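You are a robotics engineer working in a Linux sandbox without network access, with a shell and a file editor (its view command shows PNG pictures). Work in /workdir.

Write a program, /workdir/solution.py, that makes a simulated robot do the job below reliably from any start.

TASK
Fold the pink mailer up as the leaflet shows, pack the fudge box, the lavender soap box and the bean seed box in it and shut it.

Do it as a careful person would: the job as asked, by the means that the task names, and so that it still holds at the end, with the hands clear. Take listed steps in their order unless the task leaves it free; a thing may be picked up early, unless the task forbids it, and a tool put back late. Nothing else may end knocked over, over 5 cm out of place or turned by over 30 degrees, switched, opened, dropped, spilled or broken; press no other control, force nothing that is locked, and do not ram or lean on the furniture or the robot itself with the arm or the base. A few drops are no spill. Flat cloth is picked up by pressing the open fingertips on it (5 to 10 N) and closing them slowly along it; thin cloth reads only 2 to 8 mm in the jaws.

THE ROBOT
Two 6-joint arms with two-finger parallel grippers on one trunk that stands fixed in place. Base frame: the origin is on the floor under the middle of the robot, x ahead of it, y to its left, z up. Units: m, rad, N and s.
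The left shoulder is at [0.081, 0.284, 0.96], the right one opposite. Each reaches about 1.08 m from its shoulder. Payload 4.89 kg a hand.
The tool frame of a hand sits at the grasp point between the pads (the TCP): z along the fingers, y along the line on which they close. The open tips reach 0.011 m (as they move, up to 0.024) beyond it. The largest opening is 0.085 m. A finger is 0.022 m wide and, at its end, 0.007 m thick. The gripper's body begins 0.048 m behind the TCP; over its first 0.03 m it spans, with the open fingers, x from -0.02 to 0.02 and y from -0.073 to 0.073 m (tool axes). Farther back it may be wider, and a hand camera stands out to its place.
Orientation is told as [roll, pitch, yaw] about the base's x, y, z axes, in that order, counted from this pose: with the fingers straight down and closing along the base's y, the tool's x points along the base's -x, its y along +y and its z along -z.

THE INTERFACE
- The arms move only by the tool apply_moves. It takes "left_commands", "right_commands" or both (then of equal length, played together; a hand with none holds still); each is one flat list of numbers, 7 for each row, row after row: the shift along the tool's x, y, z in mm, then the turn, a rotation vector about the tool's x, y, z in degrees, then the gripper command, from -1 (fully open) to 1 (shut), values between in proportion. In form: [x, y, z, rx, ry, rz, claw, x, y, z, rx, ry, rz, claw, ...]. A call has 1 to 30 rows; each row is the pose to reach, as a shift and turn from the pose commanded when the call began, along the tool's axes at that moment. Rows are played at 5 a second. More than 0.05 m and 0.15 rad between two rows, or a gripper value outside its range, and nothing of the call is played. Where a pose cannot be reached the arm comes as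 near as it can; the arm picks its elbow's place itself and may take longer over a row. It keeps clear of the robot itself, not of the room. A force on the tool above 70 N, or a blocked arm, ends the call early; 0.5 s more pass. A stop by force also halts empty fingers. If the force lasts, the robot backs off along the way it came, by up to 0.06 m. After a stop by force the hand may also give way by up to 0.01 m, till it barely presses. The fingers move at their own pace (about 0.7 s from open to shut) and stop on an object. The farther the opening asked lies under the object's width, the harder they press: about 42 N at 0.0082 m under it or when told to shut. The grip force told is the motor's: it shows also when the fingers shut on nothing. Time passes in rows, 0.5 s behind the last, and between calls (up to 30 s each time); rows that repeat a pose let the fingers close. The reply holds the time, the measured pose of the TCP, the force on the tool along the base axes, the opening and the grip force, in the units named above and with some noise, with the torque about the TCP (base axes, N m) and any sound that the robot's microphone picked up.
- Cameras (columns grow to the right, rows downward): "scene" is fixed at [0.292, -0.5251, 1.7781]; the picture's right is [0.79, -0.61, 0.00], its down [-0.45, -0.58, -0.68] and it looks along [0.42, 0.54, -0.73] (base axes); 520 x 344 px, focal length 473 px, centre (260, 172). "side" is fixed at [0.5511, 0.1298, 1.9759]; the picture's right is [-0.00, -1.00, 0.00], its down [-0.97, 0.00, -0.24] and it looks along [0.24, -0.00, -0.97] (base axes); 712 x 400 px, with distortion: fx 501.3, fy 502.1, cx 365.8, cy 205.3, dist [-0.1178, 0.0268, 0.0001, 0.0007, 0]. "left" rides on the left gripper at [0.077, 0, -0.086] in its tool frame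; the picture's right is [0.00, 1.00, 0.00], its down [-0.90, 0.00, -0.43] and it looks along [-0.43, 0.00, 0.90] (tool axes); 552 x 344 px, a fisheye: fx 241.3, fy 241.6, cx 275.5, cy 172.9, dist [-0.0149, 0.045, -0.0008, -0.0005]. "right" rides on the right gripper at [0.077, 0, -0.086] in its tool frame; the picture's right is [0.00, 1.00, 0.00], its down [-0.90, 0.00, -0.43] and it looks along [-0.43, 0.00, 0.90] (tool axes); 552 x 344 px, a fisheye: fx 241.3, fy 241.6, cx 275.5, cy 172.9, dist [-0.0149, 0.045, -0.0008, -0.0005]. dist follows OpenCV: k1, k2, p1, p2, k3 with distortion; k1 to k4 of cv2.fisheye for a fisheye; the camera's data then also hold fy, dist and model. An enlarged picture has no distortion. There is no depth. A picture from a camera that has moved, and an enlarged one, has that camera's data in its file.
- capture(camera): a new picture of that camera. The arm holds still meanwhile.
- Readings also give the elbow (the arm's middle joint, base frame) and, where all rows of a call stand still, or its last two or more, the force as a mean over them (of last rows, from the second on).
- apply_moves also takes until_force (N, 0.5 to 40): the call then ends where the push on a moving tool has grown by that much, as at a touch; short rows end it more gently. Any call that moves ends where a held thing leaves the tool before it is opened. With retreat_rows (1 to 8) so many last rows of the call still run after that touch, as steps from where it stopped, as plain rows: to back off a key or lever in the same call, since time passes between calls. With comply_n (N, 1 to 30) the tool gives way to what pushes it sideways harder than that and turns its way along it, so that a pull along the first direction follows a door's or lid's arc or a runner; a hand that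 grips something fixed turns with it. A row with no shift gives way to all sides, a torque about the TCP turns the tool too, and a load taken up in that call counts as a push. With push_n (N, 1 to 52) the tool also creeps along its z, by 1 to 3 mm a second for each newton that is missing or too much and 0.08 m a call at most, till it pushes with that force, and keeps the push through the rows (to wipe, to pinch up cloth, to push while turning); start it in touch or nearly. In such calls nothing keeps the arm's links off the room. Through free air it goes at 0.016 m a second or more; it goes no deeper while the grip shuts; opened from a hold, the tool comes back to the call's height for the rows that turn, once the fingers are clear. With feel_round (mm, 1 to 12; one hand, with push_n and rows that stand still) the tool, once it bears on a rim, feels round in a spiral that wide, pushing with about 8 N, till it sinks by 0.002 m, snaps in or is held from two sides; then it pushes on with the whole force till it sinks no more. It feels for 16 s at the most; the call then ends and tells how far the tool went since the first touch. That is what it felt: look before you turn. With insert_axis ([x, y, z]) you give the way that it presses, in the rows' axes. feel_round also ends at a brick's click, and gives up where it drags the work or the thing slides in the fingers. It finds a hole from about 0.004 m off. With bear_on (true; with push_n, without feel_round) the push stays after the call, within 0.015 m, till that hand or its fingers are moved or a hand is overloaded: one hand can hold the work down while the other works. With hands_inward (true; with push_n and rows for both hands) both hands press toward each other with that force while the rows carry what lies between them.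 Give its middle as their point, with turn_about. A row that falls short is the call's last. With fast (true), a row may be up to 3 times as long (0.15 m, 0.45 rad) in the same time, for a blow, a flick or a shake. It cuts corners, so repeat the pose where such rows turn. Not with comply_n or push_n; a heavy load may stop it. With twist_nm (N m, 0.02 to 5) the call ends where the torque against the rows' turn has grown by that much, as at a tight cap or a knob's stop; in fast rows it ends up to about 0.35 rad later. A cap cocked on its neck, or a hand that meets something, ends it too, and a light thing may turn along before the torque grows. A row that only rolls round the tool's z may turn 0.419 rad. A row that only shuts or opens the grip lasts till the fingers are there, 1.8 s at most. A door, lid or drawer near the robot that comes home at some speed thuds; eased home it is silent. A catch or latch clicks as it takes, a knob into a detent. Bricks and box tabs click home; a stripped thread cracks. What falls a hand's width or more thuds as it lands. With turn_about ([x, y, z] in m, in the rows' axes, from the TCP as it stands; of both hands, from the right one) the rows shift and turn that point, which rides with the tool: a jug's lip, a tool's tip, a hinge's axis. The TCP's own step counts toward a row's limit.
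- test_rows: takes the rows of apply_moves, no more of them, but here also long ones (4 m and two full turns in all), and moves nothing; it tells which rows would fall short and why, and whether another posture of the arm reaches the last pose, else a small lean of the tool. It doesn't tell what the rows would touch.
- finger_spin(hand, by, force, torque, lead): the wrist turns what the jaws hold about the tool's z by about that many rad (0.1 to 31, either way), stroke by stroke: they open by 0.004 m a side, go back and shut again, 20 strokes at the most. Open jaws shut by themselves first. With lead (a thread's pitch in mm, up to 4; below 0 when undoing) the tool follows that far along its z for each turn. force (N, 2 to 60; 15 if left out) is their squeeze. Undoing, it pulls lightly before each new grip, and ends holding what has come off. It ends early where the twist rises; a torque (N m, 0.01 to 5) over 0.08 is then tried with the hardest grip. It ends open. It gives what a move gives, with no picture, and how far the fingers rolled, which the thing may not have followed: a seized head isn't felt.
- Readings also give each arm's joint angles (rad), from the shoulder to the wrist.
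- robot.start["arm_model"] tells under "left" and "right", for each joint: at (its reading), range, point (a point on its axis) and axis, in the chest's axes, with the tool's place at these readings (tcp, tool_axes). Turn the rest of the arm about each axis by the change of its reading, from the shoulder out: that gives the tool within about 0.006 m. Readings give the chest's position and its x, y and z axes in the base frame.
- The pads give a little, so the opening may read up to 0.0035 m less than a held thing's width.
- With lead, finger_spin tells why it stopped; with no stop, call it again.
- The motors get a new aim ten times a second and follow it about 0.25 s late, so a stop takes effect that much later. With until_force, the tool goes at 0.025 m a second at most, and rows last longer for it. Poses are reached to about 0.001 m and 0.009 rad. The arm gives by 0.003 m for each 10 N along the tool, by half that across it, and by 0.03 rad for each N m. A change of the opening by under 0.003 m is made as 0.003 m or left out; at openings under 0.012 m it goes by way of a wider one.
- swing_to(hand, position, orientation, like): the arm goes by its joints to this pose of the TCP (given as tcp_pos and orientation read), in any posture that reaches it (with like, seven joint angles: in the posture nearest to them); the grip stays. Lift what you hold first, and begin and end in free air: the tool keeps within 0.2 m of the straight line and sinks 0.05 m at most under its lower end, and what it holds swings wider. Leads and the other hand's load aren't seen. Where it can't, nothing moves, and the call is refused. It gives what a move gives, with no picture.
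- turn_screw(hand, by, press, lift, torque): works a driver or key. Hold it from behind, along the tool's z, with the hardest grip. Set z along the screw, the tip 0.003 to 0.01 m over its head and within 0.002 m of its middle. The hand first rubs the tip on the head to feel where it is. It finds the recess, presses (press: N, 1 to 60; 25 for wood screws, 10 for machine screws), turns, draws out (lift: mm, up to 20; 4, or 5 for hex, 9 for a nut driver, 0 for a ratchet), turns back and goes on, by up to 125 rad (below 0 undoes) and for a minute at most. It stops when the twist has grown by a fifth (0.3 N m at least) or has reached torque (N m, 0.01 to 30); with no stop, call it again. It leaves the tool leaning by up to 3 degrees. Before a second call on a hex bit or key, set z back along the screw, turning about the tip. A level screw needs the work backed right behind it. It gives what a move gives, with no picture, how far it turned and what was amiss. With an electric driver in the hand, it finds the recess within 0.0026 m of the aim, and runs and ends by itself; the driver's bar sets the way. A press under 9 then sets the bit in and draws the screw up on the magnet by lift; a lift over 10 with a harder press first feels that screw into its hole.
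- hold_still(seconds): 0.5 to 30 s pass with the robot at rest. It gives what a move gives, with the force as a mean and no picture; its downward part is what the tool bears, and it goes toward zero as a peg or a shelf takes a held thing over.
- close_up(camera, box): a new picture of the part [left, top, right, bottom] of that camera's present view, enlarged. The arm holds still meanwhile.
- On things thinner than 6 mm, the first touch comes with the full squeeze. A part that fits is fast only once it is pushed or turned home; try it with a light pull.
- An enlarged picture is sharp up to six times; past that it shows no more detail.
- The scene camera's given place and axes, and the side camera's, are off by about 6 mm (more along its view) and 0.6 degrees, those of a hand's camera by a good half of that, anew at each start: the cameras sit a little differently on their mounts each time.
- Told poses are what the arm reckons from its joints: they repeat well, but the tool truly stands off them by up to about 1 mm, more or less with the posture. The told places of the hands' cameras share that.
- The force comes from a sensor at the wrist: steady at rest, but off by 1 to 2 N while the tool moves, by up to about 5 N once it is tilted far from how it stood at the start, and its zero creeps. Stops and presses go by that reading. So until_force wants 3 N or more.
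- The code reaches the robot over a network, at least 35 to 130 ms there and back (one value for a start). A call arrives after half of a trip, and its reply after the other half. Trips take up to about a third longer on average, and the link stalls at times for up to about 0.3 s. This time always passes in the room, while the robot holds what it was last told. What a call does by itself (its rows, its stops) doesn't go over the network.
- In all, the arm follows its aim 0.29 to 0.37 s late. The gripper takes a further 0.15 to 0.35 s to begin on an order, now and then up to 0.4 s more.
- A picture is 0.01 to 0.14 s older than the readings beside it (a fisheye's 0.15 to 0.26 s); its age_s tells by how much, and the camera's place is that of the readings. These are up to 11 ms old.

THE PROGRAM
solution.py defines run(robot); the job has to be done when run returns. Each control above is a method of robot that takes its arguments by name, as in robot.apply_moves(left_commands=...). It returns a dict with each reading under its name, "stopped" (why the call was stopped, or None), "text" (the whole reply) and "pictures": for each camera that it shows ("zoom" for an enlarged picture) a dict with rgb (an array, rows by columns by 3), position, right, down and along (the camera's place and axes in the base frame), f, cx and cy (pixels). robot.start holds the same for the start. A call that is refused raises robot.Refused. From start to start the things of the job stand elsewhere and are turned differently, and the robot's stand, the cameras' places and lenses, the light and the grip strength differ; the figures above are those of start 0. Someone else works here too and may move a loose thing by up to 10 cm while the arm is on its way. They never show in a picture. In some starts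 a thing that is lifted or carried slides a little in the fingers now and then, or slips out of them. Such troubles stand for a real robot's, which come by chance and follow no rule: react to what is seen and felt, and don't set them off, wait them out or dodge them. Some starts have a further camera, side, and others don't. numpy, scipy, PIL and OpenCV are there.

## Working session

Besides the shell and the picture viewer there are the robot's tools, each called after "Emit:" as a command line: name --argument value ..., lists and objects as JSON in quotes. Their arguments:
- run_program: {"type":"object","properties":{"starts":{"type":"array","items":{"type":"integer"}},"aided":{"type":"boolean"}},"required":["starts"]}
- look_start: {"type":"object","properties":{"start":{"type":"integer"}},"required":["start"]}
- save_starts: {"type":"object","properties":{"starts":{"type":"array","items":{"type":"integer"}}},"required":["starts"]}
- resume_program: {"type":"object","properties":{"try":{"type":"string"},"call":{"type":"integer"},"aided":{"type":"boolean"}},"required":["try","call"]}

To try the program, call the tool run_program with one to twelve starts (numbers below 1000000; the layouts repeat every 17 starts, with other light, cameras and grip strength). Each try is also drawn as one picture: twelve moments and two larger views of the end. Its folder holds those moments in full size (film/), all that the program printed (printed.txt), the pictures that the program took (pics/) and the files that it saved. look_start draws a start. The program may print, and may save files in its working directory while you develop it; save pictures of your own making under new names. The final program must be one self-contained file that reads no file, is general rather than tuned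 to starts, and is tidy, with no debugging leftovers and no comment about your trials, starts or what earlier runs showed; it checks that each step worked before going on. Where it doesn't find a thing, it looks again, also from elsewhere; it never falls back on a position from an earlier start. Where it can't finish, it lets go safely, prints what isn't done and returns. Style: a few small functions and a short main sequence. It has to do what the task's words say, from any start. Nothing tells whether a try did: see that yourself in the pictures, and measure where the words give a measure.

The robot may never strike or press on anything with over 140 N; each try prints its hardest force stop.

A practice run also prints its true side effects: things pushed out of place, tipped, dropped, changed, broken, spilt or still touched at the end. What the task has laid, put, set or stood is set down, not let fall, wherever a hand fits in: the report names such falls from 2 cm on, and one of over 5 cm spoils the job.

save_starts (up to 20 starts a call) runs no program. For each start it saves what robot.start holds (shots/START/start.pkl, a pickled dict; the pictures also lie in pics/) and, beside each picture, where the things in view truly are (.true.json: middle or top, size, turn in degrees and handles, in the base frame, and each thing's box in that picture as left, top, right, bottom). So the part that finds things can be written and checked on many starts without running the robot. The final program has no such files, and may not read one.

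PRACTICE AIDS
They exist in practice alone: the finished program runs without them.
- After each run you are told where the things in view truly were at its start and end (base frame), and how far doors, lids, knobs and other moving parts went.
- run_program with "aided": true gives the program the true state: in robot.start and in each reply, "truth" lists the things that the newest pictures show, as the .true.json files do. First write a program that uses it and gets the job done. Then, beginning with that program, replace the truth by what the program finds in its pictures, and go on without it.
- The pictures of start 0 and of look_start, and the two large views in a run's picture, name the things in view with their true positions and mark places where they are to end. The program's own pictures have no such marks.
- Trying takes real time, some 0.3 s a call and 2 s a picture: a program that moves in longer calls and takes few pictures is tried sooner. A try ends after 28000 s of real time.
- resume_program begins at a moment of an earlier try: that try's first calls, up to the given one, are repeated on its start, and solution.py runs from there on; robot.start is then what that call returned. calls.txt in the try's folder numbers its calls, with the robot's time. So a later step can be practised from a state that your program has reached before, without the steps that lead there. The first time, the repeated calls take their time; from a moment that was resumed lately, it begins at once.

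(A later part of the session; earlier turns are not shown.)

```bash
cd /workdir; ls; ls dev; ls runs | tail -8; cat dev/p1.py
```

```text
__pycache__
dev
my
pics
runs
shots
solution.py
start0
c1.py
c2.py
c3.py
cam.py
e1.py
e10.py
e11.py
e12.py
e13.py
e14.py
e15.py
e16.py
e17.py
e18.py
e19.py
e2.py
e20.py
e3.py
e4.py
e5.py
e6.py
e7.py
e8.py
e9.py
last
lg
lib0.py
loc.py
mk
mont
p1.py
p2.py
p2b.py
sim.py
031_start12
031_start14
031_start15
031_start17
031_start2
031_start21
031_start30
031_start8
"""Folds the pink mailer, packs the three small boxes in it and shuts it.

Lengths are mm and angles degrees. U points to the robot's right, V away from it and Z up from the
table top. A place is (u, v, turn). The mailer's own frame sits in the middle of its base, with V
toward the lid. A side is +1 for right and -1 for left, for the hands and the mailer alike.
"""
import re
from collections import namedtuple
from itertools import combinations

import cv2
import numpy as np
from scipy.optimize import least_squares
from scipy.spatial.distance import cdist
from scipy.spatial.transform import Rotation

U, V, Z = np.eye(3)
HAND = {1: "right", -1: "left"}
TO_BASE = np.column_stack([-V, U, Z])
ORIGIN = np.zeros(3)
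FULL_GAP = 85
CARD = 1.4          # half the card's thickness

Pose = namedtuple("Pose", "tip axes gap", defaults=[0])     # middle of the fingertips, tool axes, opening


class Unfinished(Exception):
    """A step did not work and cannot be put right."""


# ---------------------------------------------------------------- geometry

def unit(vector):
    return np.asarray(vector, float) / np.linalg.norm(vector)


def sincos(angle):
    return np.sin(np.radians(angle)), np.cos(np.radians(angle))


def wrap(angle, period=360):
    return (angle + period / 2) % period - period / 2


def yaw(angle):
    s, c = sincos(angle)
    return np.array([[c, -s, 0], [s, c, 0], [0, 0, 1]])


def placed(place, points):
    """Points of a thing's own frame, in the table's frame."""
    return np.asarray(points, float) @ yaw(place[2]).T + [place[0], place[1], 0]


def tool_axes(along, camera):
    z = unit(along)
    x = unit(camera - z * (camera @ z))
    return np.column_stack([x, np.cross(z, x), z])


def lean(angle, toward, camera):
    """Tool axes of a hand that points down with its body leaning toward a direction."""
    s, c = sincos(angle)
    return tool_axes(-s * unit(toward) - c * Z, camera)


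def overhang(gap):
    """How far the fingertips stand beyond the TCP at an opening."""
    return np.sqrt(57.5 ** 2 - (gap / 2 - 5.7) ** 2) - 33


UPRIGHT = tool_axes(-Z, -V)


# ---------------------------------------------------------------- the robot

class Rig:
    """The two hands, moved by poses of their fingertips, and what is known of the table."""

    def __init__(self, robot):
        self.robot, self.reading = robot, robot.start
        self.floor = np.array([0.0, 0.0, 740.0])    # the table frame's origin; its height gets measured
        self.edge = None                            # place of the table's front edge
        self.box = None                             # place of the mailer
        self.mount = {side: np.zeros(6) for side in HAND}
        self.aim = {side: self.measured(side) for side in HAND}
        self.heard = ""

    def measured(self, side):
        """The TCP, tool axes and opening that the hand reads, in the base frame."""
        name = HAND[side]
        axes = Rotation.from_euler("xyz", self.reading[name + "_orientation"]).as_matrix() * [-1, 1, -1]
        return np.array(self.reading[name + "_tcp_pos"]) * 1000, axes, min(self.opening(side), FULL_GAP)

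    def opening(self, side):
        return self.reading[HAND[side] + "_opening"] * 1000

    def force(self, side):
        return np.array(self.reading[HAND[side] + "_contact_force"]) @ TO_BASE

    def pose(self, side, frame=ORIGIN, measured=False):
        """The pose that the hand was last told, or the one it reads, in a frame."""
        tcp, axes, gap = self.measured(side) if measured else self.aim[side]
        turn = TO_BASE @ yaw(frame[2])
        tip = tcp + axes[:, 2] * overhang(gap) - self.floor - TO_BASE @ placed(frame, ORIGIN)
        return Pose(tip @ turn, turn.T @ axes, gap)

    def rows(self, side, way, frame, step, turn):
        """Base-frame rows through the poses of a way, at most step and turn apart."""
        rows = [self.aim[side]]
        for tip, axes, gap in way:
            axes = TO_BASE @ yaw(frame[2]) @ axes
            tcp = self.floor + TO_BASE @ placed(frame, tip) - axes[:, 2] * overhang(gap)
            tcp0, axes0, gap0 = rows[-1]
            spin = Rotation.from_matrix(axes0.T @ axes).as_rotvec()
            count = np.ceil(max(np.linalg.norm(tcp - tcp0) / step, np.degrees(np.linalg.norm(spin)) / turn, 1) - 1e-6)
            rows += [(tcp0 + (tcp - tcp0) * k, axes0 @ Rotation.from_rotvec(spin * k).as_matrix(), gap0 + (gap - gap0) * k)
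                     for k in np.arange(1, count + 1) / count]
        return rows[1:]

    def commands(self, side, rows):
        tcp0, axes0, _ = self.aim[side]
        return [float(number) for tcp, axes, gap in rows for number in
                (*(tcp - tcp0) @ axes0, *Rotation.from_matrix(axes0.T @ axes).as_rotvec(degrees=True),
                 np.clip(1 - 2 * gap / FULL_GAP, -1, 1))]

    def call(self, control, **arguments):
        self.reading = getattr(self.robot, control)(**arguments)
        self.heard += " ".join(re.findall(r"heard:.*", self.reading["text"]))
        return self.reading["stopped"]

    def play(self, plan, options):
        """Plays up to 30 rows for each hand; gives why the call stopped and how many rows it got through."""
        before = dict(self.aim)
        stop = self.call("apply_moves", **{HAND[s] + "_commands": self.commands(s, plan[s]) for s in plan}, **options)
        row = re.search(r"row (\d+)", stop or "")
        for side, rows in plan.items():
            done = int(row.group(1)) if row else 1 if stop else len(rows)
            tcp, axes, _ = self.measured(side)
            if not stop:
                self.aim[side] = rows[-1]
                if np.linalg.norm(tcp - rows[-1][0]) > 9 + 0.6 * np.linalg.norm(self.force(side)):
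                    self.aim[side] = (tcp, axes, rows[-1][2])
                    raise Unfinished(f"the {HAND[side]} hand cannot reach where it has to go")
                continue
            if "row's line" in stop:
                start, end = ([before[side]] + rows)[done - 1][0], rows[done - 1][0]
                along = end - start
                tcp, axes = start + along * ((tcp - start) @ along) / max(along @ along, 1e-9), rows[done - 1][1]
            self.aim[side] = (tcp, axes, rows[done - 1][2])
        return stop, done

    def move(self, ways, frame=None, step=40, turn=8, carrying=False, **options):
        """Takes the hands along their ways, by default in the mailer's frame. Tells whether they
        got to the end: a touch that was asked for ends the move early, as does losing a carried thing."""
        frame = self.box if frame is None else frame
        for side, (tcp, axes, gap) in self.aim.items():
            if np.linalg.norm(self.force(side)) < 2.5 and np.linalg.norm(self.measured(side)[0] - tcp) > 1.8:
                self.aim[side] = (self.measured(side)[0], axes, gap)
        plan = {side: self.rows(side, way, frame, step, turn) for side, way in ways.items()}
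        left = max(map(len, plan.values()))
        plan = {side: rows + rows[-1:] * (left - len(rows)) for side, rows in plan.items()}
        while left:
            stop, done = self.play({side: rows[-left:][:30] for side, rows in plan.items()}, options)
            if stop and "left the tool" not in stop and "until_force" not in options:
                raise Unfinished(f"a hand met something ({stop})")
            if stop and (carrying or "left the tool" not in stop):
                return False
            left -= done - 1 if stop else done
        return True

    def go(self, side, way, **options):
        return self.move({side: way}, **options)

    def wait(self, seconds):
        self.call("hold_still", seconds=seconds)

    def rise(self, sides, height):
        """Lifts the hands that are lower straight up to a height."""
        low = {side: self.pose(side) for side in sides if self.pose(side).tip[2] < height - 1}
        if low:
            self.move({side: [pose._replace(tip=[*pose.tip[:2], height])] for side, pose in low.items()}, ORIGIN)
```

```bash
cd /workdir; cat dev/p2.py; cat dev/p2b.py
```

```text
# ---------------------------------------------------------------- seeing

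Colour = namedtuple("Colour", "mixes step cap")         # mixes of red, green and blue that all rise at its edge, and by how much
Shape = namedtuple("Shape", "colour points normals")    # points on a thing's top rim and the way they face
PINK = Colour([(1.25, -1.5, 1.25)], 7, 200)
YELLOW = Colour([(1, 0, -1), (-1, 2.5, -1.5)], 25, 90)
PURPLE = Colour([(0, -1, 1), (-1.5, -0.5, 2)], 14, 45)
GREEN = Colour([(-1, 1, 0), (0, 1, -1)], 10, 35)


def shape(colour, *lines, spacing=6):
    """A shape from (height, corners) lines that run anticlockwise round a thing."""
    points, normals = [], []
    for height, corners in lines:
        corners = np.array([(u, v, height) for u, v in corners], float)
        for a, b in zip(corners, corners[1:]):
            count = int(np.linalg.norm(b - a) / spacing)
            points += [a + (b - a) * (k + 0.5) / count for k in range(count)]
            normals += [unit(np.cross(b - a, Z))] * count
    return Shape(colour, np.array(points), np.array(normals))


def on_side(side, corners):
    return corners if side > 0 else [(-u, v) for u, v in corners[::-1]]


class View:
    """A picture of a hand's fisheye camera."""

    def __init__(self, rig, side, picture):
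        self.rig, self.side, self.picture = rig, side, picture
        self.axes = TO_BASE.T @ np.column_stack([picture["right"], picture["down"], picture["along"]])
        row, column = np.indices(picture["rgb"].shape[:2]) - np.reshape([picture["cy"], picture["cx"]], (2, 1, 1))
        clear = (row < 12 + 0.62 * np.maximum(0, abs(column) - 25)) & (np.hypot(row, column) < 1.08 * picture["f"])
        rgb = cv2.GaussianBlur(np.float32(picture["rgb"]) + 1, (0, 0), 0.6)
        cast = rgb[clear] / rgb[clear][:, 1:2]
        greyest = np.argsort(np.ptp(cast, axis=1))[:len(cast) // 2]
        self.rgb = np.where(clear[..., None], rgb / np.median(cast[greyest], axis=0), np.float32("nan"))

    def eye(self):
        return (np.array(self.picture["position"]) * 1000 - self.rig.floor) @ TO_BASE

    def pixels(self, points):
        camera, mount = self.picture, self.rig.mount[self.side]
        ray = (points - self.eye()) @ self.axes @ Rotation.from_rotvec(mount[3:], degrees=True).as_matrix() + mount[:3]
        radius = np.hypot(ray[..., 0], ray[..., 1]) + 1e-9
        angle = np.minimum(np.arctan2(radius, ray[..., 2]), 1.5)
        bent = angle * np.polyval([*camera["dist"][::-1], 1], angle ** 2)
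        return ray[..., :2] * (bent / radius)[..., None] * [camera["f"], camera["fy"]] + [camera["cx"], camera["cy"]]

    def read(self, colour, pixels):
        """A colour's mixes at a grid of pixels; NaN outside the picture and behind the fingers."""
        rgb = cv2.remap(self.rgb, np.float32(pixels), None, cv2.INTER_LINEAR, borderValue=(np.nan,) * 3)
        return np.moveaxis(rgb @ np.float32(colour.mixes).T, -1, 0)


def contrast(views, colour, points):
    """For a grid of points: in how many views each lies just inside an edge of a colour."""
    total = 0
    for view in views:
        seen = view.read(colour, view.pixels(points)).min(axis=0)
        around = cv2.blur(np.nan_to_num(seen), (25, 25)) / (cv2.blur(np.float32(np.isfinite(seen)), (25, 25)) + 1e-6)
        total = total + np.nan_to_num(np.clip((seen - np.maximum(around, 0)) / colour.step - 0.3, 0, 1))
    return total


def search(views, thing, turns, area, cell=3):
    """The place within an area (least and greatest u and v) where a shape matches the views best."""
    size = int(np.linalg.norm(thing.points[:, :2], axis=1).max() / cell) + 4
    us, vs = [np.arange(low - size * cell, high + size * cell + 1, cell) for low, high in zip(*area)]
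    levels = {z: (thing.points[:, 2] == z) | (z == 0) for z in {0, *thing.points[:, 2]}}
    maps = {z: contrast(views, thing.colour, np.dstack(np.broadcast_arrays(us[None], vs[:, None], z))) for z in levels}
    best = []
    for angle in turns:
        score = 0
        for z, chosen in levels.items():
            stencil = np.zeros((2 * size + 1,) * 2, "f4")
            for offset in (-8, -4, 4, 8):
                cells = np.rint(placed((0, 0, angle), (thing.points + offset * thing.normals)[chosen]) / cell).astype(int)
                np.add.at(stencil, (cells[:, 1] + size, cells[:, 0] + size), -np.sign(offset))
            score = score + cv2.matchTemplate(maps[z], stencil, cv2.TM_CCORR)
        _, top, _, (column, row) = cv2.minMaxLoc(score)
        best.append((top, us[column + size], vs[row + size], angle))
    return np.array(max(best)[1:], float)


def rim_in_view(view, thing, place, span):
    """Finds a shape's outline within span pixels of where it should be. Gives the points that were found,
    their directions in the picture, how far along these they lie, and how many points were in sight."""
    outward = thing.normals @ yaw(place[2]).T
    facing = np.sum(outward * (view.eye() - placed(place, thing.points)), axis=1) > 0
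    points = thing.points.copy()
    points[facing, 2] = CARD
    pixels = view.pixels(placed(place, points))
    along = view.pixels(placed(place, points) + np.cross(Z, outward)) - pixels
    across = along[:, ::-1] * [-1, 1] / np.linalg.norm(along, axis=1)[:, None]
    profile = view.read(thing.colour, pixels[:, None] + np.linspace(span, -span, 24)[:, None] * across[:, None])
    profile = np.min(profile - profile[..., :3].max(axis=2, keepdims=True), axis=0)
    rise = np.minimum(np.maximum.accumulate(profile, axis=1), thing.colour.cap)
    filled = np.clip(rise / (rise[:, -1:] + 1e-6) * 2 - 0.5, 0, 1)
    found = (rise[:, -1] > thing.colour.step) & (np.sum((filled > 0) & (filled < 1), axis=1) * span / 12 < 3)
    target = np.sum(pixels * across, axis=1) + span * (2 * filled.mean(axis=1) - 1)
    return points[found], across[found], target[found], np.isfinite(rise[:, -1]).sum()


def misfit(views, rims, place):
    return np.concatenate([np.sum(view.pixels(placed(place, points)) * across, axis=1) - target
                           for view, (points, across, target, _) in zip(views, rims)])


def agreement(views, thing, place, span=4, slack=1.6):
    """The share of a shape's outline in sight that is seen within slack pixels of where it should be."""
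    rims = [rim_in_view(view, thing, place, span) for view in views]
    return np.sum(abs(misfit(views, rims, place)) < slack) / max(sum(rim[3] for rim in rims), 0.6 * len(thing.points))


def refine(rig, views, thing, place, calibrate=False):
    """Fits a shape's place, and if asked the cameras' mounts too, to its outline in the views."""
    def residuals(values):
        if calibrate:
            rig.mount = {1: values[4:10], -1: values[10:]}
        prior = np.r_[0.02, 0.02, 0.02, 3, np.tile([0.4] * 3 + [4] * 3, 2)][:len(values)] * (values - first)
        return np.r_[prior, misfit(views, rims, values) + values[3]]

    first = values = np.r_[place, np.zeros(13 if calibrate else 1)]
    for span in (9, 6, 4, 3.5):
        rims = [rim_in_view(view, thing, values, span) for view in views]
        values = least_squares(residuals, values, loss="cauchy", f_scale=span / 5).x
    return np.array([*values[:2], wrap(values[2])])


# ---------------------------------------------------------------- the things

FRONT = [(12, -116.3), (94.7, -116.3), (94.7, -114.3), (119.7, -112), (143.7, -98.3), (143.7, -60.5)]
FLAP = [(146, -55), (161, -55), (161, -51), (168.2, -51), (227.8, -48.2), (228.5, 0), (227.8, 48.2), (168.2, 51), (161, 51), (161, 55), (146, 55)]
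BACK = [(143.7, 60.5), (143.7, 98.3), (119.7, 112), (108, 113)]
LID = [(108, 127.7), (114.3, 132.3), (139.7, 163), (139.7, 194.7), (87.2, 213.3)]
TUCK = [(82, 224), (82, 255), (76, 270), (60, 277), (0, 277)]
BLANK = shape(PINK, *[(2 * CARD, on_side(s, line)) for s in HAND for line in (FRONT, FLAP, BACK, LID, TUCK)])

Item = namedtuple("Item", "name length width shape")
ITEM_HEIGHT = 18
ITEMS = [Item(name, 2 * a, 2 * b, shape(colour, (ITEM_HEIGHT, [(-b, -a), (b, -a), (b, a), (-b, a), (-b, -a)]), spacing=3))
         for name, colour, a, b in (("fudge box", YELLOW, 30, 17), ("lavender soap box", PURPLE, 28, 17), ("bean seed box", GREEN, 26, 16))]
```

```bash
cd /workdir; cat dev/c1.py; cat dev/c2.py; cat dev/c3.py; cat dev/e17.py; cat dev/e18.py
```

```text
U, V, Z = np.eye(3)
EDGE = -35
def sc(a): return np.sin(np.radians(a)), np.cos(np.radians(a))
def reach(w): return -33 + np.sqrt(57.5 ** 2 - (w / 2 - 5.7) ** 2)
def HAND(s): return "right" if s > 0 else "left"
def at(g, p, R, w=0): return (*g.W(p, R, reach(w)), 1 - 2 * w / 85)
def go(g, s, way, **kw): return g.move(**{HAND(s): way}, **kw)
def lean(deg, toward, cam):
    """the body leans by deg toward a direction"""
    s, c = sc(deg); return frame(-s * np.array(toward, float) - c * Z, cam)
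def flat(R, axis):
    x = np.cross(axis, R[:, 2]); return frame(R[:, 2], x * np.sign(x @ R[:, 0]))
UP = frame(-Z, -V)
def press(g, s, u, v, R=UP, w=85, high=90, depth=13):
    go(g, s, [at(g, [u, v, high], R, w), at(g, [u, v, 10], R, w)])
    go(g, s, [at(g, [u, v, 3 - depth], R, w)], step=6, tag="press")
def rise(g, s, dz=100):
    p, R = g.cmd[HAND(s)]; return (p + dz * Z, R)

FINGER = np.array([(x * a, y * b, -z) for z in np.arange(0, 70, 1.5) for a in (1, -1) for b in (1, -1) for x, y in
                   ([(11, 6.5), (8, np.interp(z, [0, 5.7], [6.5, 13.5]))] if z < 39 else [(19.5, 13.5), (13.5, np.interp(z, [39, 47, 88], [13.5, 29, 63]))])])
def touch(g, R, spot, normal, out, margin, length=70):
    """the shut finger against a panel at spot, pushing along normal; the panel ends margin away along out"""
    P = FINGER[FINGER[:, 2] > -length] @ R.T
    return at(g, spot - normal * (1.4 + (P[P @ out < margin] @ normal).max()), R)

def back_wall(g):
    RH = lean(60, -V, -Z); RP = lean(50, U, Z)
    low = lambda v, z, w=85: at(g, np.array([0, v, z]) - 11 * RH[:, 0], RH, w)
    def push(b, rho=195):
        s, c = sc(b); n = -s * V + c * Z
        return at(g, np.array([62, 54, 1.4]) + rho * (c * V + s * Z) - n * (1.4 + 11 * abs(s) + 25 * max(c, 0) + 8 * max(-c, 0)), RP)
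    g.move(left=[low(-100, 120), low(-100, 12)], right=[at(g, [150, 250, 120], RP), at(g, [150, 250, 12], RP)], tag="ready")
    go(g, -1, [low(-100, -12)], step=5, tag="seesaw")
    go(g, 1, [at(g, [62, 250, 12], RP)], step=25, tag="under")
    go(g, -1, [low(-100, 10), low(-60, 25), low(-12, 25)], step=12)
    go(g, -1, [low(-12, -11)], step=6, tag="hold")
    go(g, 1, [push(b) for b in range(15, 101, 10)], step=20, tag="bw95")
    go(g, 1, [push(b) for b in (105, 115, 125, 135)], step=15, tag="bw135")
    g.hold(3)
    RB = flat(lean(45, unit(1.2 * V + U), Z), U) @ rotm(Z, 135)
    def crease(b):
        r = np.interp(b, [100, 152], [58, 50]); s, c = sc(b); out = c * V + s * Z
        return touch(g, RB, np.array([15, 54, 1.4]) + r * out, c * Z - s * V, out, 0, 20)
    go(g, 1, [push(b) for b in range(125, 70, -10)] + [push(60), at(g, [150, 190, 150], RP), at(g, [150, 170, 80], RB), at(g, [40, 140, 50], RB), crease(55)], tag="bw back")
    go(g, 1, [crease(b) for b in (70, 85, 100, 115, 130)], step=10, tag="bw130")
    go(g, 1, [crease(b) for b in (140, 152)], step=5, tag="bw150")
    g.hold(12)
    go(g, 1, [crease(b) for b in (135, 120, 105, 90, 70)] + [at(g, [200, 130, 130], RB)], step=20, tag="bw off")
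    go(g, -1, [low(-12, 15), low(-60, 120)], tag="free")

def front_wall(g):
    R = flat(lean(50, unit(1.0 * U - V), -Z), U); RH = lean(12, -V, -V)
    def push(a, r=53):
        s, c = sc(a); out = s * Z - c * V
        return touch(g, R, np.array([25, -54, 1.4]) + r * out, s * V + c * Z, out, 62.3 - r, 60)
    g.move(left=[at(g, [-150, -60, 150], UP, 85), at(g, [0, 5, 120], RH, 85)], right=[at(g, [230, -60, 150], UP), at(g, [90, -135, 60], R), at(g, [40, -130, 10], R), at(g, [30, -128, -22], R)])
    go(g, -1, [at(g, [0, 28, 12], RH, 85)]); go(g, -1, [at(g, [0, 28, -11], RH, 85)], step=6, tag="press")
    go(g, 1, [push(a) for a in (-8, 10, 30, 50, 70, 90, 110, 130)], step=8, tag="fw130")
    go(g, 1, [push(a) for a in (140, 152)], step=5, tag="fw150")
    g.hold(12)
    go(g, 1, [push(a) for a in (130, 110, 90, 70)] + [at(g, [150, -130, 90], R)], step=20, tag="fw back")

def ears(g, s, wall=85):
    RH = lean(12, -V, -V)
    go(g, -s, [at(g, [-s * 45, 5, 60], RH, 85), at(g, [-s * 45, 5, 12], RH, 85)]); go(g, -s, [at(g, [-s * 45, 5, -10], RH, 85)], step=6, tag="press")
    sw, cw = sc(wall)
    for t in (1, -1):
        def push(gam, d, r=13):
            R = lean(52, unit(s * U - V * np.interp(gam, [60, 150], [0, 0.5]) * (t > 0)), -V)
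            sg, cg = sc(gam); rad = t * cw * V + sw * Z; nin = -t * sw * V + cw * Z
            e, o = s * cg * U + sg * nin, s * sg * U - cg * nin
            return at(g, np.array([94.8 * s, 54 * t, 1.4]) + r * rad + d * e + o * (1.4 + 11 * abs(cg) + 5 * abs(sg)), R)
        R = push(0, 30)[1]; R = g.B.T @ R
        go(g, s, [at(g, [s * 190, t * 100, 90], R), push(-30, 42)])
        go(g, s, [push(x, np.interp(x, [0, 70, 155], [41, 38, 38])) for x in list(range(0, 146, 20)) + [155]], step=10, tag=f"ear {s} {t}")
        g.hold(3)
        go(g, s, [push(x, d) for x, d in ((135, 39), (115, 40), (95, 41), (65, 42))] + [at(g, [s * 190, 0, 90], R)], step=20, tag="ear back")

def nudge(g, s):
    go(g, s, [at(g, [s * 190, 130, 205], UP), at(g, [s * 50, 130, 205], UP), at(g, [s * 50, 90, 205], UP)])
    go(g, s, [at(g, [s * 50, 42, 205], UP)], step=15, tag="nudge bw")
    go(g, s, [at(g, [s * 50, 90, 205], UP), at(g, [s * 50, 100, 260], UP), at(g, [s * 50, -60, 260], UP), at(g, [s * 50, -90, 48], UP)], tag="between")
    go(g, s, [at(g, [s * 50, -63, 48], UP)], step=8, tag="nudge fw")
    go(g, s, [at(g, [s * 50, -80, 48], UP), at(g, [s * 70, -95, 100], UP)], step=20, tag="nudged")

def side(g, s):
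    ve = g.edge - g.O[0]
    R = lean(50, unit(-V), -Z)
    def lift(a, r=105):
        sa, ca = sc(a); P = FINGER @ R.T; n = ca * Z - s * sa * U; tip = ve - 9
        return at(g, np.array([98.3 * s, tip, 1.4]) + r * (s * ca * U + sa * Z) - n * (1.4 + (P[P[:, 1] + tip > -51] @ n).max()), R)
    go(g, s, [at(g, [s * 203, -100, 90], R), at(g, [s * 203, -75, -5], R), at(g, [s * 203, -65, -30], R), lift(-4)])
    go(g, s, [lift(a) for a in (0, 10, 25, 40, 55, 70, 85)], step=12, tag="under side")
    go(g, s, [lift(a) for a in (65, 45, 25)] + [at(g, [s * 240, -90, 60], R)], step=25, tag="let go")
    def raise_(a, tilt):
        R = lean(tilt, s * U, -V); sa, ca = sc(a); out = s * ca * U + sa * Z
        return touch(g, R, np.array([98.3 * s, 0, 1.4]) + 112 * out, ca * Z - s * sa * U, out, 17.5, 39)
    go(g, s, [at(g, [s * 260, 0, 50], lean(50, s * U, -V)), raise_(28, 50)], tag="side ready")
    go(g, s, [raise_(45, 47), raise_(55, 42), raise_(65, 33), raise_(78, 18), raise_(90, 0)], step=15, tag="side up")
    def roll(rel, w, b=45):
        sa, ca = sc(rel); h = np.array([98.3 * s, 0, 64.3]) + 7 * (-s * sc(rel / 2)[0] * U + sc(rel / 2)[1] * Z)
        c = h + b * (ca * Z - s * sa * U) + 1.4 * (s * ca * U + sa * Z)
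        back = np.interp(rel, [0, 25, 35, 90, 100], [13.5, 13.5, 6.5, 6.5, 0])
        return at(g, c + s * (w / 2 + back) * U - np.interp(rel, [0, 25, 35], [6, 6, 0]) * Z, UP, w)
    go(g, s, [roll(r, 0) for r in (10, 25, 40)], step=8, tag="roll40")
    go(g, s, [roll(55, 25), roll(70, 50), roll(85, 60)], step=8, tag="roll85")
    go(g, s, [roll(100, 56), roll(115, 49), roll(130, 42)], step=5, tag="roll130")

def lock(g, s, z=9, rise_=3):
    go(g, s, [at(g, [s * (100.5 - w / 2), 0, h], UP, w) for w, h in ((38, 28), (35, 18), (31, z))], step=4, tag="low")
    go(g, s, [at(g, [s * (100 - w / 2), 0, z + rise_ * np.interp(w, [10, 22], [1, 0])], UP, w) for w in (26, 22, 18, 14, 10)], tag="close")
    go(g, s, [at(g, [s * 94.8, 0, z + rise_], UP, w) for w in (6, 6, 6)], tag="pinch")
    go(g, s, [at(g, [s * 94.8, 0, z + rise_], UP, 18)] * 2, tag="open")
    go(g, s, [rise(g, s)], tag="off")
def ears(g, s, wall=85):
    RH = lean(12, -V, -V); u = -s * 28
    go(g, -s, [at(g, [u, 5, 90], RH, 70), at(g, [u, 5, 12], RH, 70)]); go(g, -s, [at(g, [u, 5, -10], RH, 70)], step=6, tag="press")
    sw, cw = sc(wall)
    for t in (1, -1):
        def push(gam, d, r=13):
            R = lean(52, unit(s * U - V * np.interp(gam, [60, 150], [0, 0.5]) * (t > 0)), -V)
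            sg, cg = sc(gam); rad = t * cw * V + sw * Z; nin = -t * sw * V + cw * Z
            e, o = s * cg * U + sg * nin, s * sg * U - cg * nin
            return at(g, np.array([94.8 * s, 54 * t, 1.4]) + r * rad + d * e + o * (1.4 + 11 * abs(cg) + 5 * abs(sg)), R)
        R = push(0, 30)[1]; R = g.B.T @ R
        go(g, s, [at(g, [s * 190, t * 100, 90], R), push(-30, 42)])
        go(g, s, [push(x, np.interp(x, [0, 70, 155], [41, 38, 38])) for x in list(range(0, 146, 20)) + [155]], step=10, tag=f"ear {s} {t}")
        g.hold(3)
        go(g, s, [push(x, d) for x, d in ((135, 39), (115, 40), (95, 41), (65, 42))] + [at(g, [s * 190, 0, 90], R)], step=20, tag="ear back")

def lock(g, s, z=9, rise_=3):
    go(g, s, [at(g, [s * (100.5 - w / 2), 0, h], UP, w) for w, h in ((38, 28), (35, 18), (31, z))], step=4, tag="low")
    go(g, s, [at(g, [s * (100 - w / 2), 0, z + rise_ * np.interp(w, [10, 22], [1, 0])], UP, w) for w in (26, 22, 18, 14, 10)], tag="close")
    go(g, s, [at(g, [s * 94.8, 0, z + rise_], UP, w) for w in (7, 7)], tag="pinch")
    for d in (8, 13, 18):
        go(g, s, [at(g, [s * 94.8, 0, z + rise_ - d], UP, 7)], step=2.5, tag=f"pull {d}")
    go(g, s, [at(g, [s * 94.8, 0, z + rise_ - 11], UP, 7)], step=4, tag=f"ease")

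def nudge(g, s):
    R = lean(35, s * U, -V)
    go(g, s, [at(g, [s * 190, 60, 150], R), at(g, [s * 190, 130, 205], R), at(g, [s * 60, 130, 205], R), at(g, [s * 60, 90, 205], R)])
    go(g, s, [at(g, [s * 60, 36, 205], R)], step=15, tag="nudge bw")
    go(g, s, [at(g, [s * 60, 90, 205], R), at(g, [s * 190, 100, 205], R), at(g, [s * 190, -90, 100], R), at(g, [s * 80, -90, 48], R)], tag="between")
    go(g, s, [at(g, [s * 80, -61, 48], R)], step=8, tag="nudge fw")
    go(g, s, [at(g, [s * 80, -80, 48], R), at(g, [s * 150, -95, 80], R)], step=20, tag="nudged")

def tray(g):
    go(g, -1, [rise(g, -1), at(g, [-190, -20, 150], UP)]); ears(g, -1); g.box_truth()
    g.move(right=[rise(g, 1), at(g, [200, -20, 150], UP)])
    ears(g, 1); g.box_truth()
    nudge(g, 1)
    go(g, 1, [at(g, [200, -60, 120], UP)])
    go(g, -1, [rise(g, -1)]); press(g, -1, -100, -8, w=70); g.box_truth()
    side(g, 1); lock(g, 1)
    go(g, -1, [rise(g, -1)]); g.box_truth()
    side(g, -1); lock(g, -1)
LID_V = 56.3
def one_finger(R, side):
    """points of the finger on the given side, from the middle of its pad's end"""
    P = FINGER @ R.T
    return np.vstack([P[P @ side > 0], np.outer([11, -11], R[:, 0])])

def hold_base(g, s, u=12):
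    RH = lean(12, -V, -V)
    go(g, s, [at(g, [s * 150, -40, 130], RH, 62), at(g, [s * u, -25, 110], RH, 62), at(g, [s * u, -8, 12], RH, 62)]); go(g, s, [at(g, [s * u, -8, -10], RH, 62)], step=6, tag="press")
def free_base(g, s, u=12):
    RH = lean(12, -V, -V)
    go(g, s, [at(g, [s * u, -8, 12], RH, 62), at(g, [s * u, -25, 110], RH, 62), at(g, [s * 180, -40, 130], RH, 62)])

def wing(g, s, z=102, dwell=4):
    R = lean(55, s * U, -Z); P = one_finger(R, -V); P = P[P @ R[:, 2] > -25]
    def roll(a, w, r=32):
        sa, ca = sc(a); e, o = s * ca * U - sa * V, s * sa * U + ca * V
        return at(g, np.array([86.8 * s, LID_V + 1.5, z]) + r * e + o * (1.4 + (-P @ o).max()) + V * w / 2, R, w)
    go(g, s, [at(g, [s * 210, 0, 150], R), at(g, [s * 210, 100, 130], R), roll(-25, 0)], tag="wing ready")
    go(g, s, [roll(a, w) for a, w in ((0, 0), (25, 10), (50, 30), (75, 50), (100, 60))], step=10, tag="wing100")
    go(g, s, [roll(a, w) for a, w in ((120, 55), (140, 40), (155, 25))], step=6, tag="wing155")
    go(g, s, [at(g, [s * 62, LID_V - 0.5, z], R, w) for w in (14, 8, 8)], step=6, tag="wing pinch")
    g.hold(dwell)
    go(g, s, [roll(a, w) for a, w in ((155, 25), (135, 45), (110, 60), (80, 60))] + [at(g, [s * 200, LID_V - 15, z + 60], R, 60)], step=15, tag="wing off")

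def hold_rim(g, s):
    R = lean(28, s * U, s * U)
    go(g, s, [at(g, [s * 140, -8, 120], R, 55), at(g, [s * 100, -8, 75], R, 55)])
    go(g, s, [at(g, [s * 97.5, -8, 66 - 12], R, 55)], step=5, tag="rim held")
def free_rim(g, s):
    R = lean(28, s * U, s * U)
    go(g, s, [at(g, [s * 101, -8, 75], R, 55), at(g, [s * 170, -8, 130], R, 55)], step=20, tag="rim free")

def lid_corner(lam, u=0):
    return np.array([u, LID_V, 64.4]) + 104.5 * (sc(lam)[1] * Z - sc(lam)[0] * V)

def tuck(g, s, back=-52, dwell=5):
    def hold(lam, tilt, w=0, r=26):
        R = lean(tilt, -V, s * U)
        return at(g, lid_corner(lam, s * 25) - r * R[:, 2], R, w)
    go(g, s, [hold(-2, 0, 60, 110), hold(-2, 0, 60, 30), hold(-2, 0, 30)], tag="tuck ready")
    go(g, s, [hold(-2, 0)] * 2, tag="tuck held")
    go(g, s, [hold(-2 + (back + 2) * k, 58 * k) for k in np.linspace(0.1, 1, 10)], step=10, turn=5, tag="tuck top")
    g.hold(dwell)
    go(g, s, [hold(back + (-25 - back) * k, 58 - 22 * k) for k in np.linspace(0.2, 1, 5)], step=10, turn=5, tag="tuck back")
    go(g, s, [hold(-25, 36, 40)] * 2 + [hold(-25, 36, 40, 90)], tag="tuck off")

def astride(g, s, lam, tau, a, b, away=0):
    """jaws astride the lid's front corner: one tip on the lid, a from the corner, the other on the tuck, b from it"""
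    c = lid_corner(lam, s * 15); (sl, cl), (st, ct) = sc(lam), sc(lam + tau)
    A, Bq = c - a * (cl * Z - sl * V) + 1.4 * (cl * V + sl * Z), c + b * (ct * Z - st * V) + 1.4 * (ct * V + st * Z)
    R = frame(np.cross(A - Bq, U), s * U)
    return at(g, (A + Bq) / 2 - away * R[:, 2], R, np.linalg.norm(A - Bq))

def lid_up(g, s):
    R = lean(20, s * U, -V)
    def push(lam, r=80):
        sl, cl = sc(lam); out = cl * Z - sl * V
        return touch(g, R, np.array([s * 15, LID_V, 64.4]) + r * out, -cl * V - sl * Z, out, 104.5 - r, 45)
    go(g, s, [at(g, [s * 170, 60, 200], R), at(g, [s * 170, 170, 140], R), push(-50)], tag="behind lid")
    go(g, s, [push(l) for l in range(-35, 71, 15)], step=14, tag="lid70")
    g.hold(2)
    go(g, s, [push(l) for l in (55, 40, 25)] + [at(g, [s * 15, 60, 200], R)], tag="lid back")

def shut(g, s):
    go(g, s, [astride(g, s, 36, 62, 45, 36, 45), astride(g, s, 36, 62, 45, 36)], step=20, tag="astride")
    go(g, s, [astride(g, s, l, t, 45, 36) for l, t in ((42, 75), (47, 98), (50, 119))], step=5, turn=5, tag="lid52")
    go(g, s, [astride(g, s, l, 119, 45, 36) for l in (55, 60, 64)], step=4, tag="lid66")
    R = astride(g, s, 66, 111, 45, 36)[1]; R = g.B.T @ R
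    def tip(lam, tilt, w):
        R = lean(tilt, -V, s * U); sl, cl = sc(lam); y = R[:, 1] * np.sign(R[1, 1])
        return at(g, lid_corner(lam, s * 15) - 45 * (cl * Z - sl * V) + 1.4 * (cl * V + sl * Z) - y * w / 2, R, w)
    go(g, s, [tip(l, t, w) for l, t, w in ((67, 27, 68), (74, 14, 80), (82, 3, 80), (88, -3, 80))], step=4, turn=5, tag="lid88")
    go(g, s, [tip(92, -3, 80)], step=2, tag="lid92")
def main(robot):
    g = Rig(robot); g.box_truth(); RN = UP
    O, B = g.O.copy(), g.B.copy()
    g.set_box([540, -300, 740], -90)
    go(g, 1, [at(g, [0, -40, 60], UP), at(g, [0, -40, -12], UP)])
    go(g, 1, [at(g, [0, 100, -12], UP)], step=4, until_force=4, tag="edge")
    g.edge = g.meas("right")[0][0] + 11; print("edge", g.edge)
    go(g, 1, [at(g, [0, -10, -12], UP), at(g, [0, -10, 100], UP)])
    g.O, g.B = O, B
    g.move(left=[at(g,[-195,70,60],RN),at(g,[-195,70,1],RN)], right=[at(g,[195,70,100],RN),at(g,[195,70,1],RN)], tag="above")
    g.set_box([g.edge + 28, O[1] + 10, 740], -90)
    g.move(left=[at(g,[-195,60.7,1],RN),at(g,[-195,66,1],RN)], right=[at(g,[195,60.7,1],RN),at(g,[195,66,1],RN)], step=12, tag="push")
    g.move(left=[at(g,[-195,66,120],RN)], right=[at(g,[195,66,120],RN)], tag="up")
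    g.box_truth()
    back_wall(g); g.box_truth()
    front_wall(g); g.box_truth()
    tray(g); print(g.O, g.B[:,0])
def main(robot):
    g = Rig(robot); g.box_truth(); g.edge = 570; g.grip = {"left": 1-14/85, "right": 1-14/85}
    def both(dv, dz, gr=None): return {h: [(g.cmd[h][0] + g.B @ np.array([0, dv, dz])+0, g.cmd[h][1], gr if gr is not None else g.grip[h])] for h in ("left", "right")}
    g.move(**both(0, 5), tag="lift"); g.move(**both(85, 0), step=15, tag="in"); g.move(**both(0, -4), tag="down")
    g.move(**both(0, 0, 0.5)); g.move(**both(0, 110), tag="free")
    g.move(left=[at(g,[-200,40,150],UP)], right=[at(g,[200,40,150],UP)])
    g.snap("scene"); g.box_truth()
    hold_base(g,1); wing(g,-1); free_base(g,1); hold_base(g,-1); wing(g,1); free_base(g,-1); g.snap("scene"); g.box_truth()
    hold_rim(g,-1); tuck(g,1); g.snap("scene"); g.box_truth(); print(g.O, g.B[:,0])
    lid_up(g,1); shut(g,1); go(g,1,[rise(g,1)],tag='lid free'); g.hold(5); free_rim(g,-1); g.hold(20)
```

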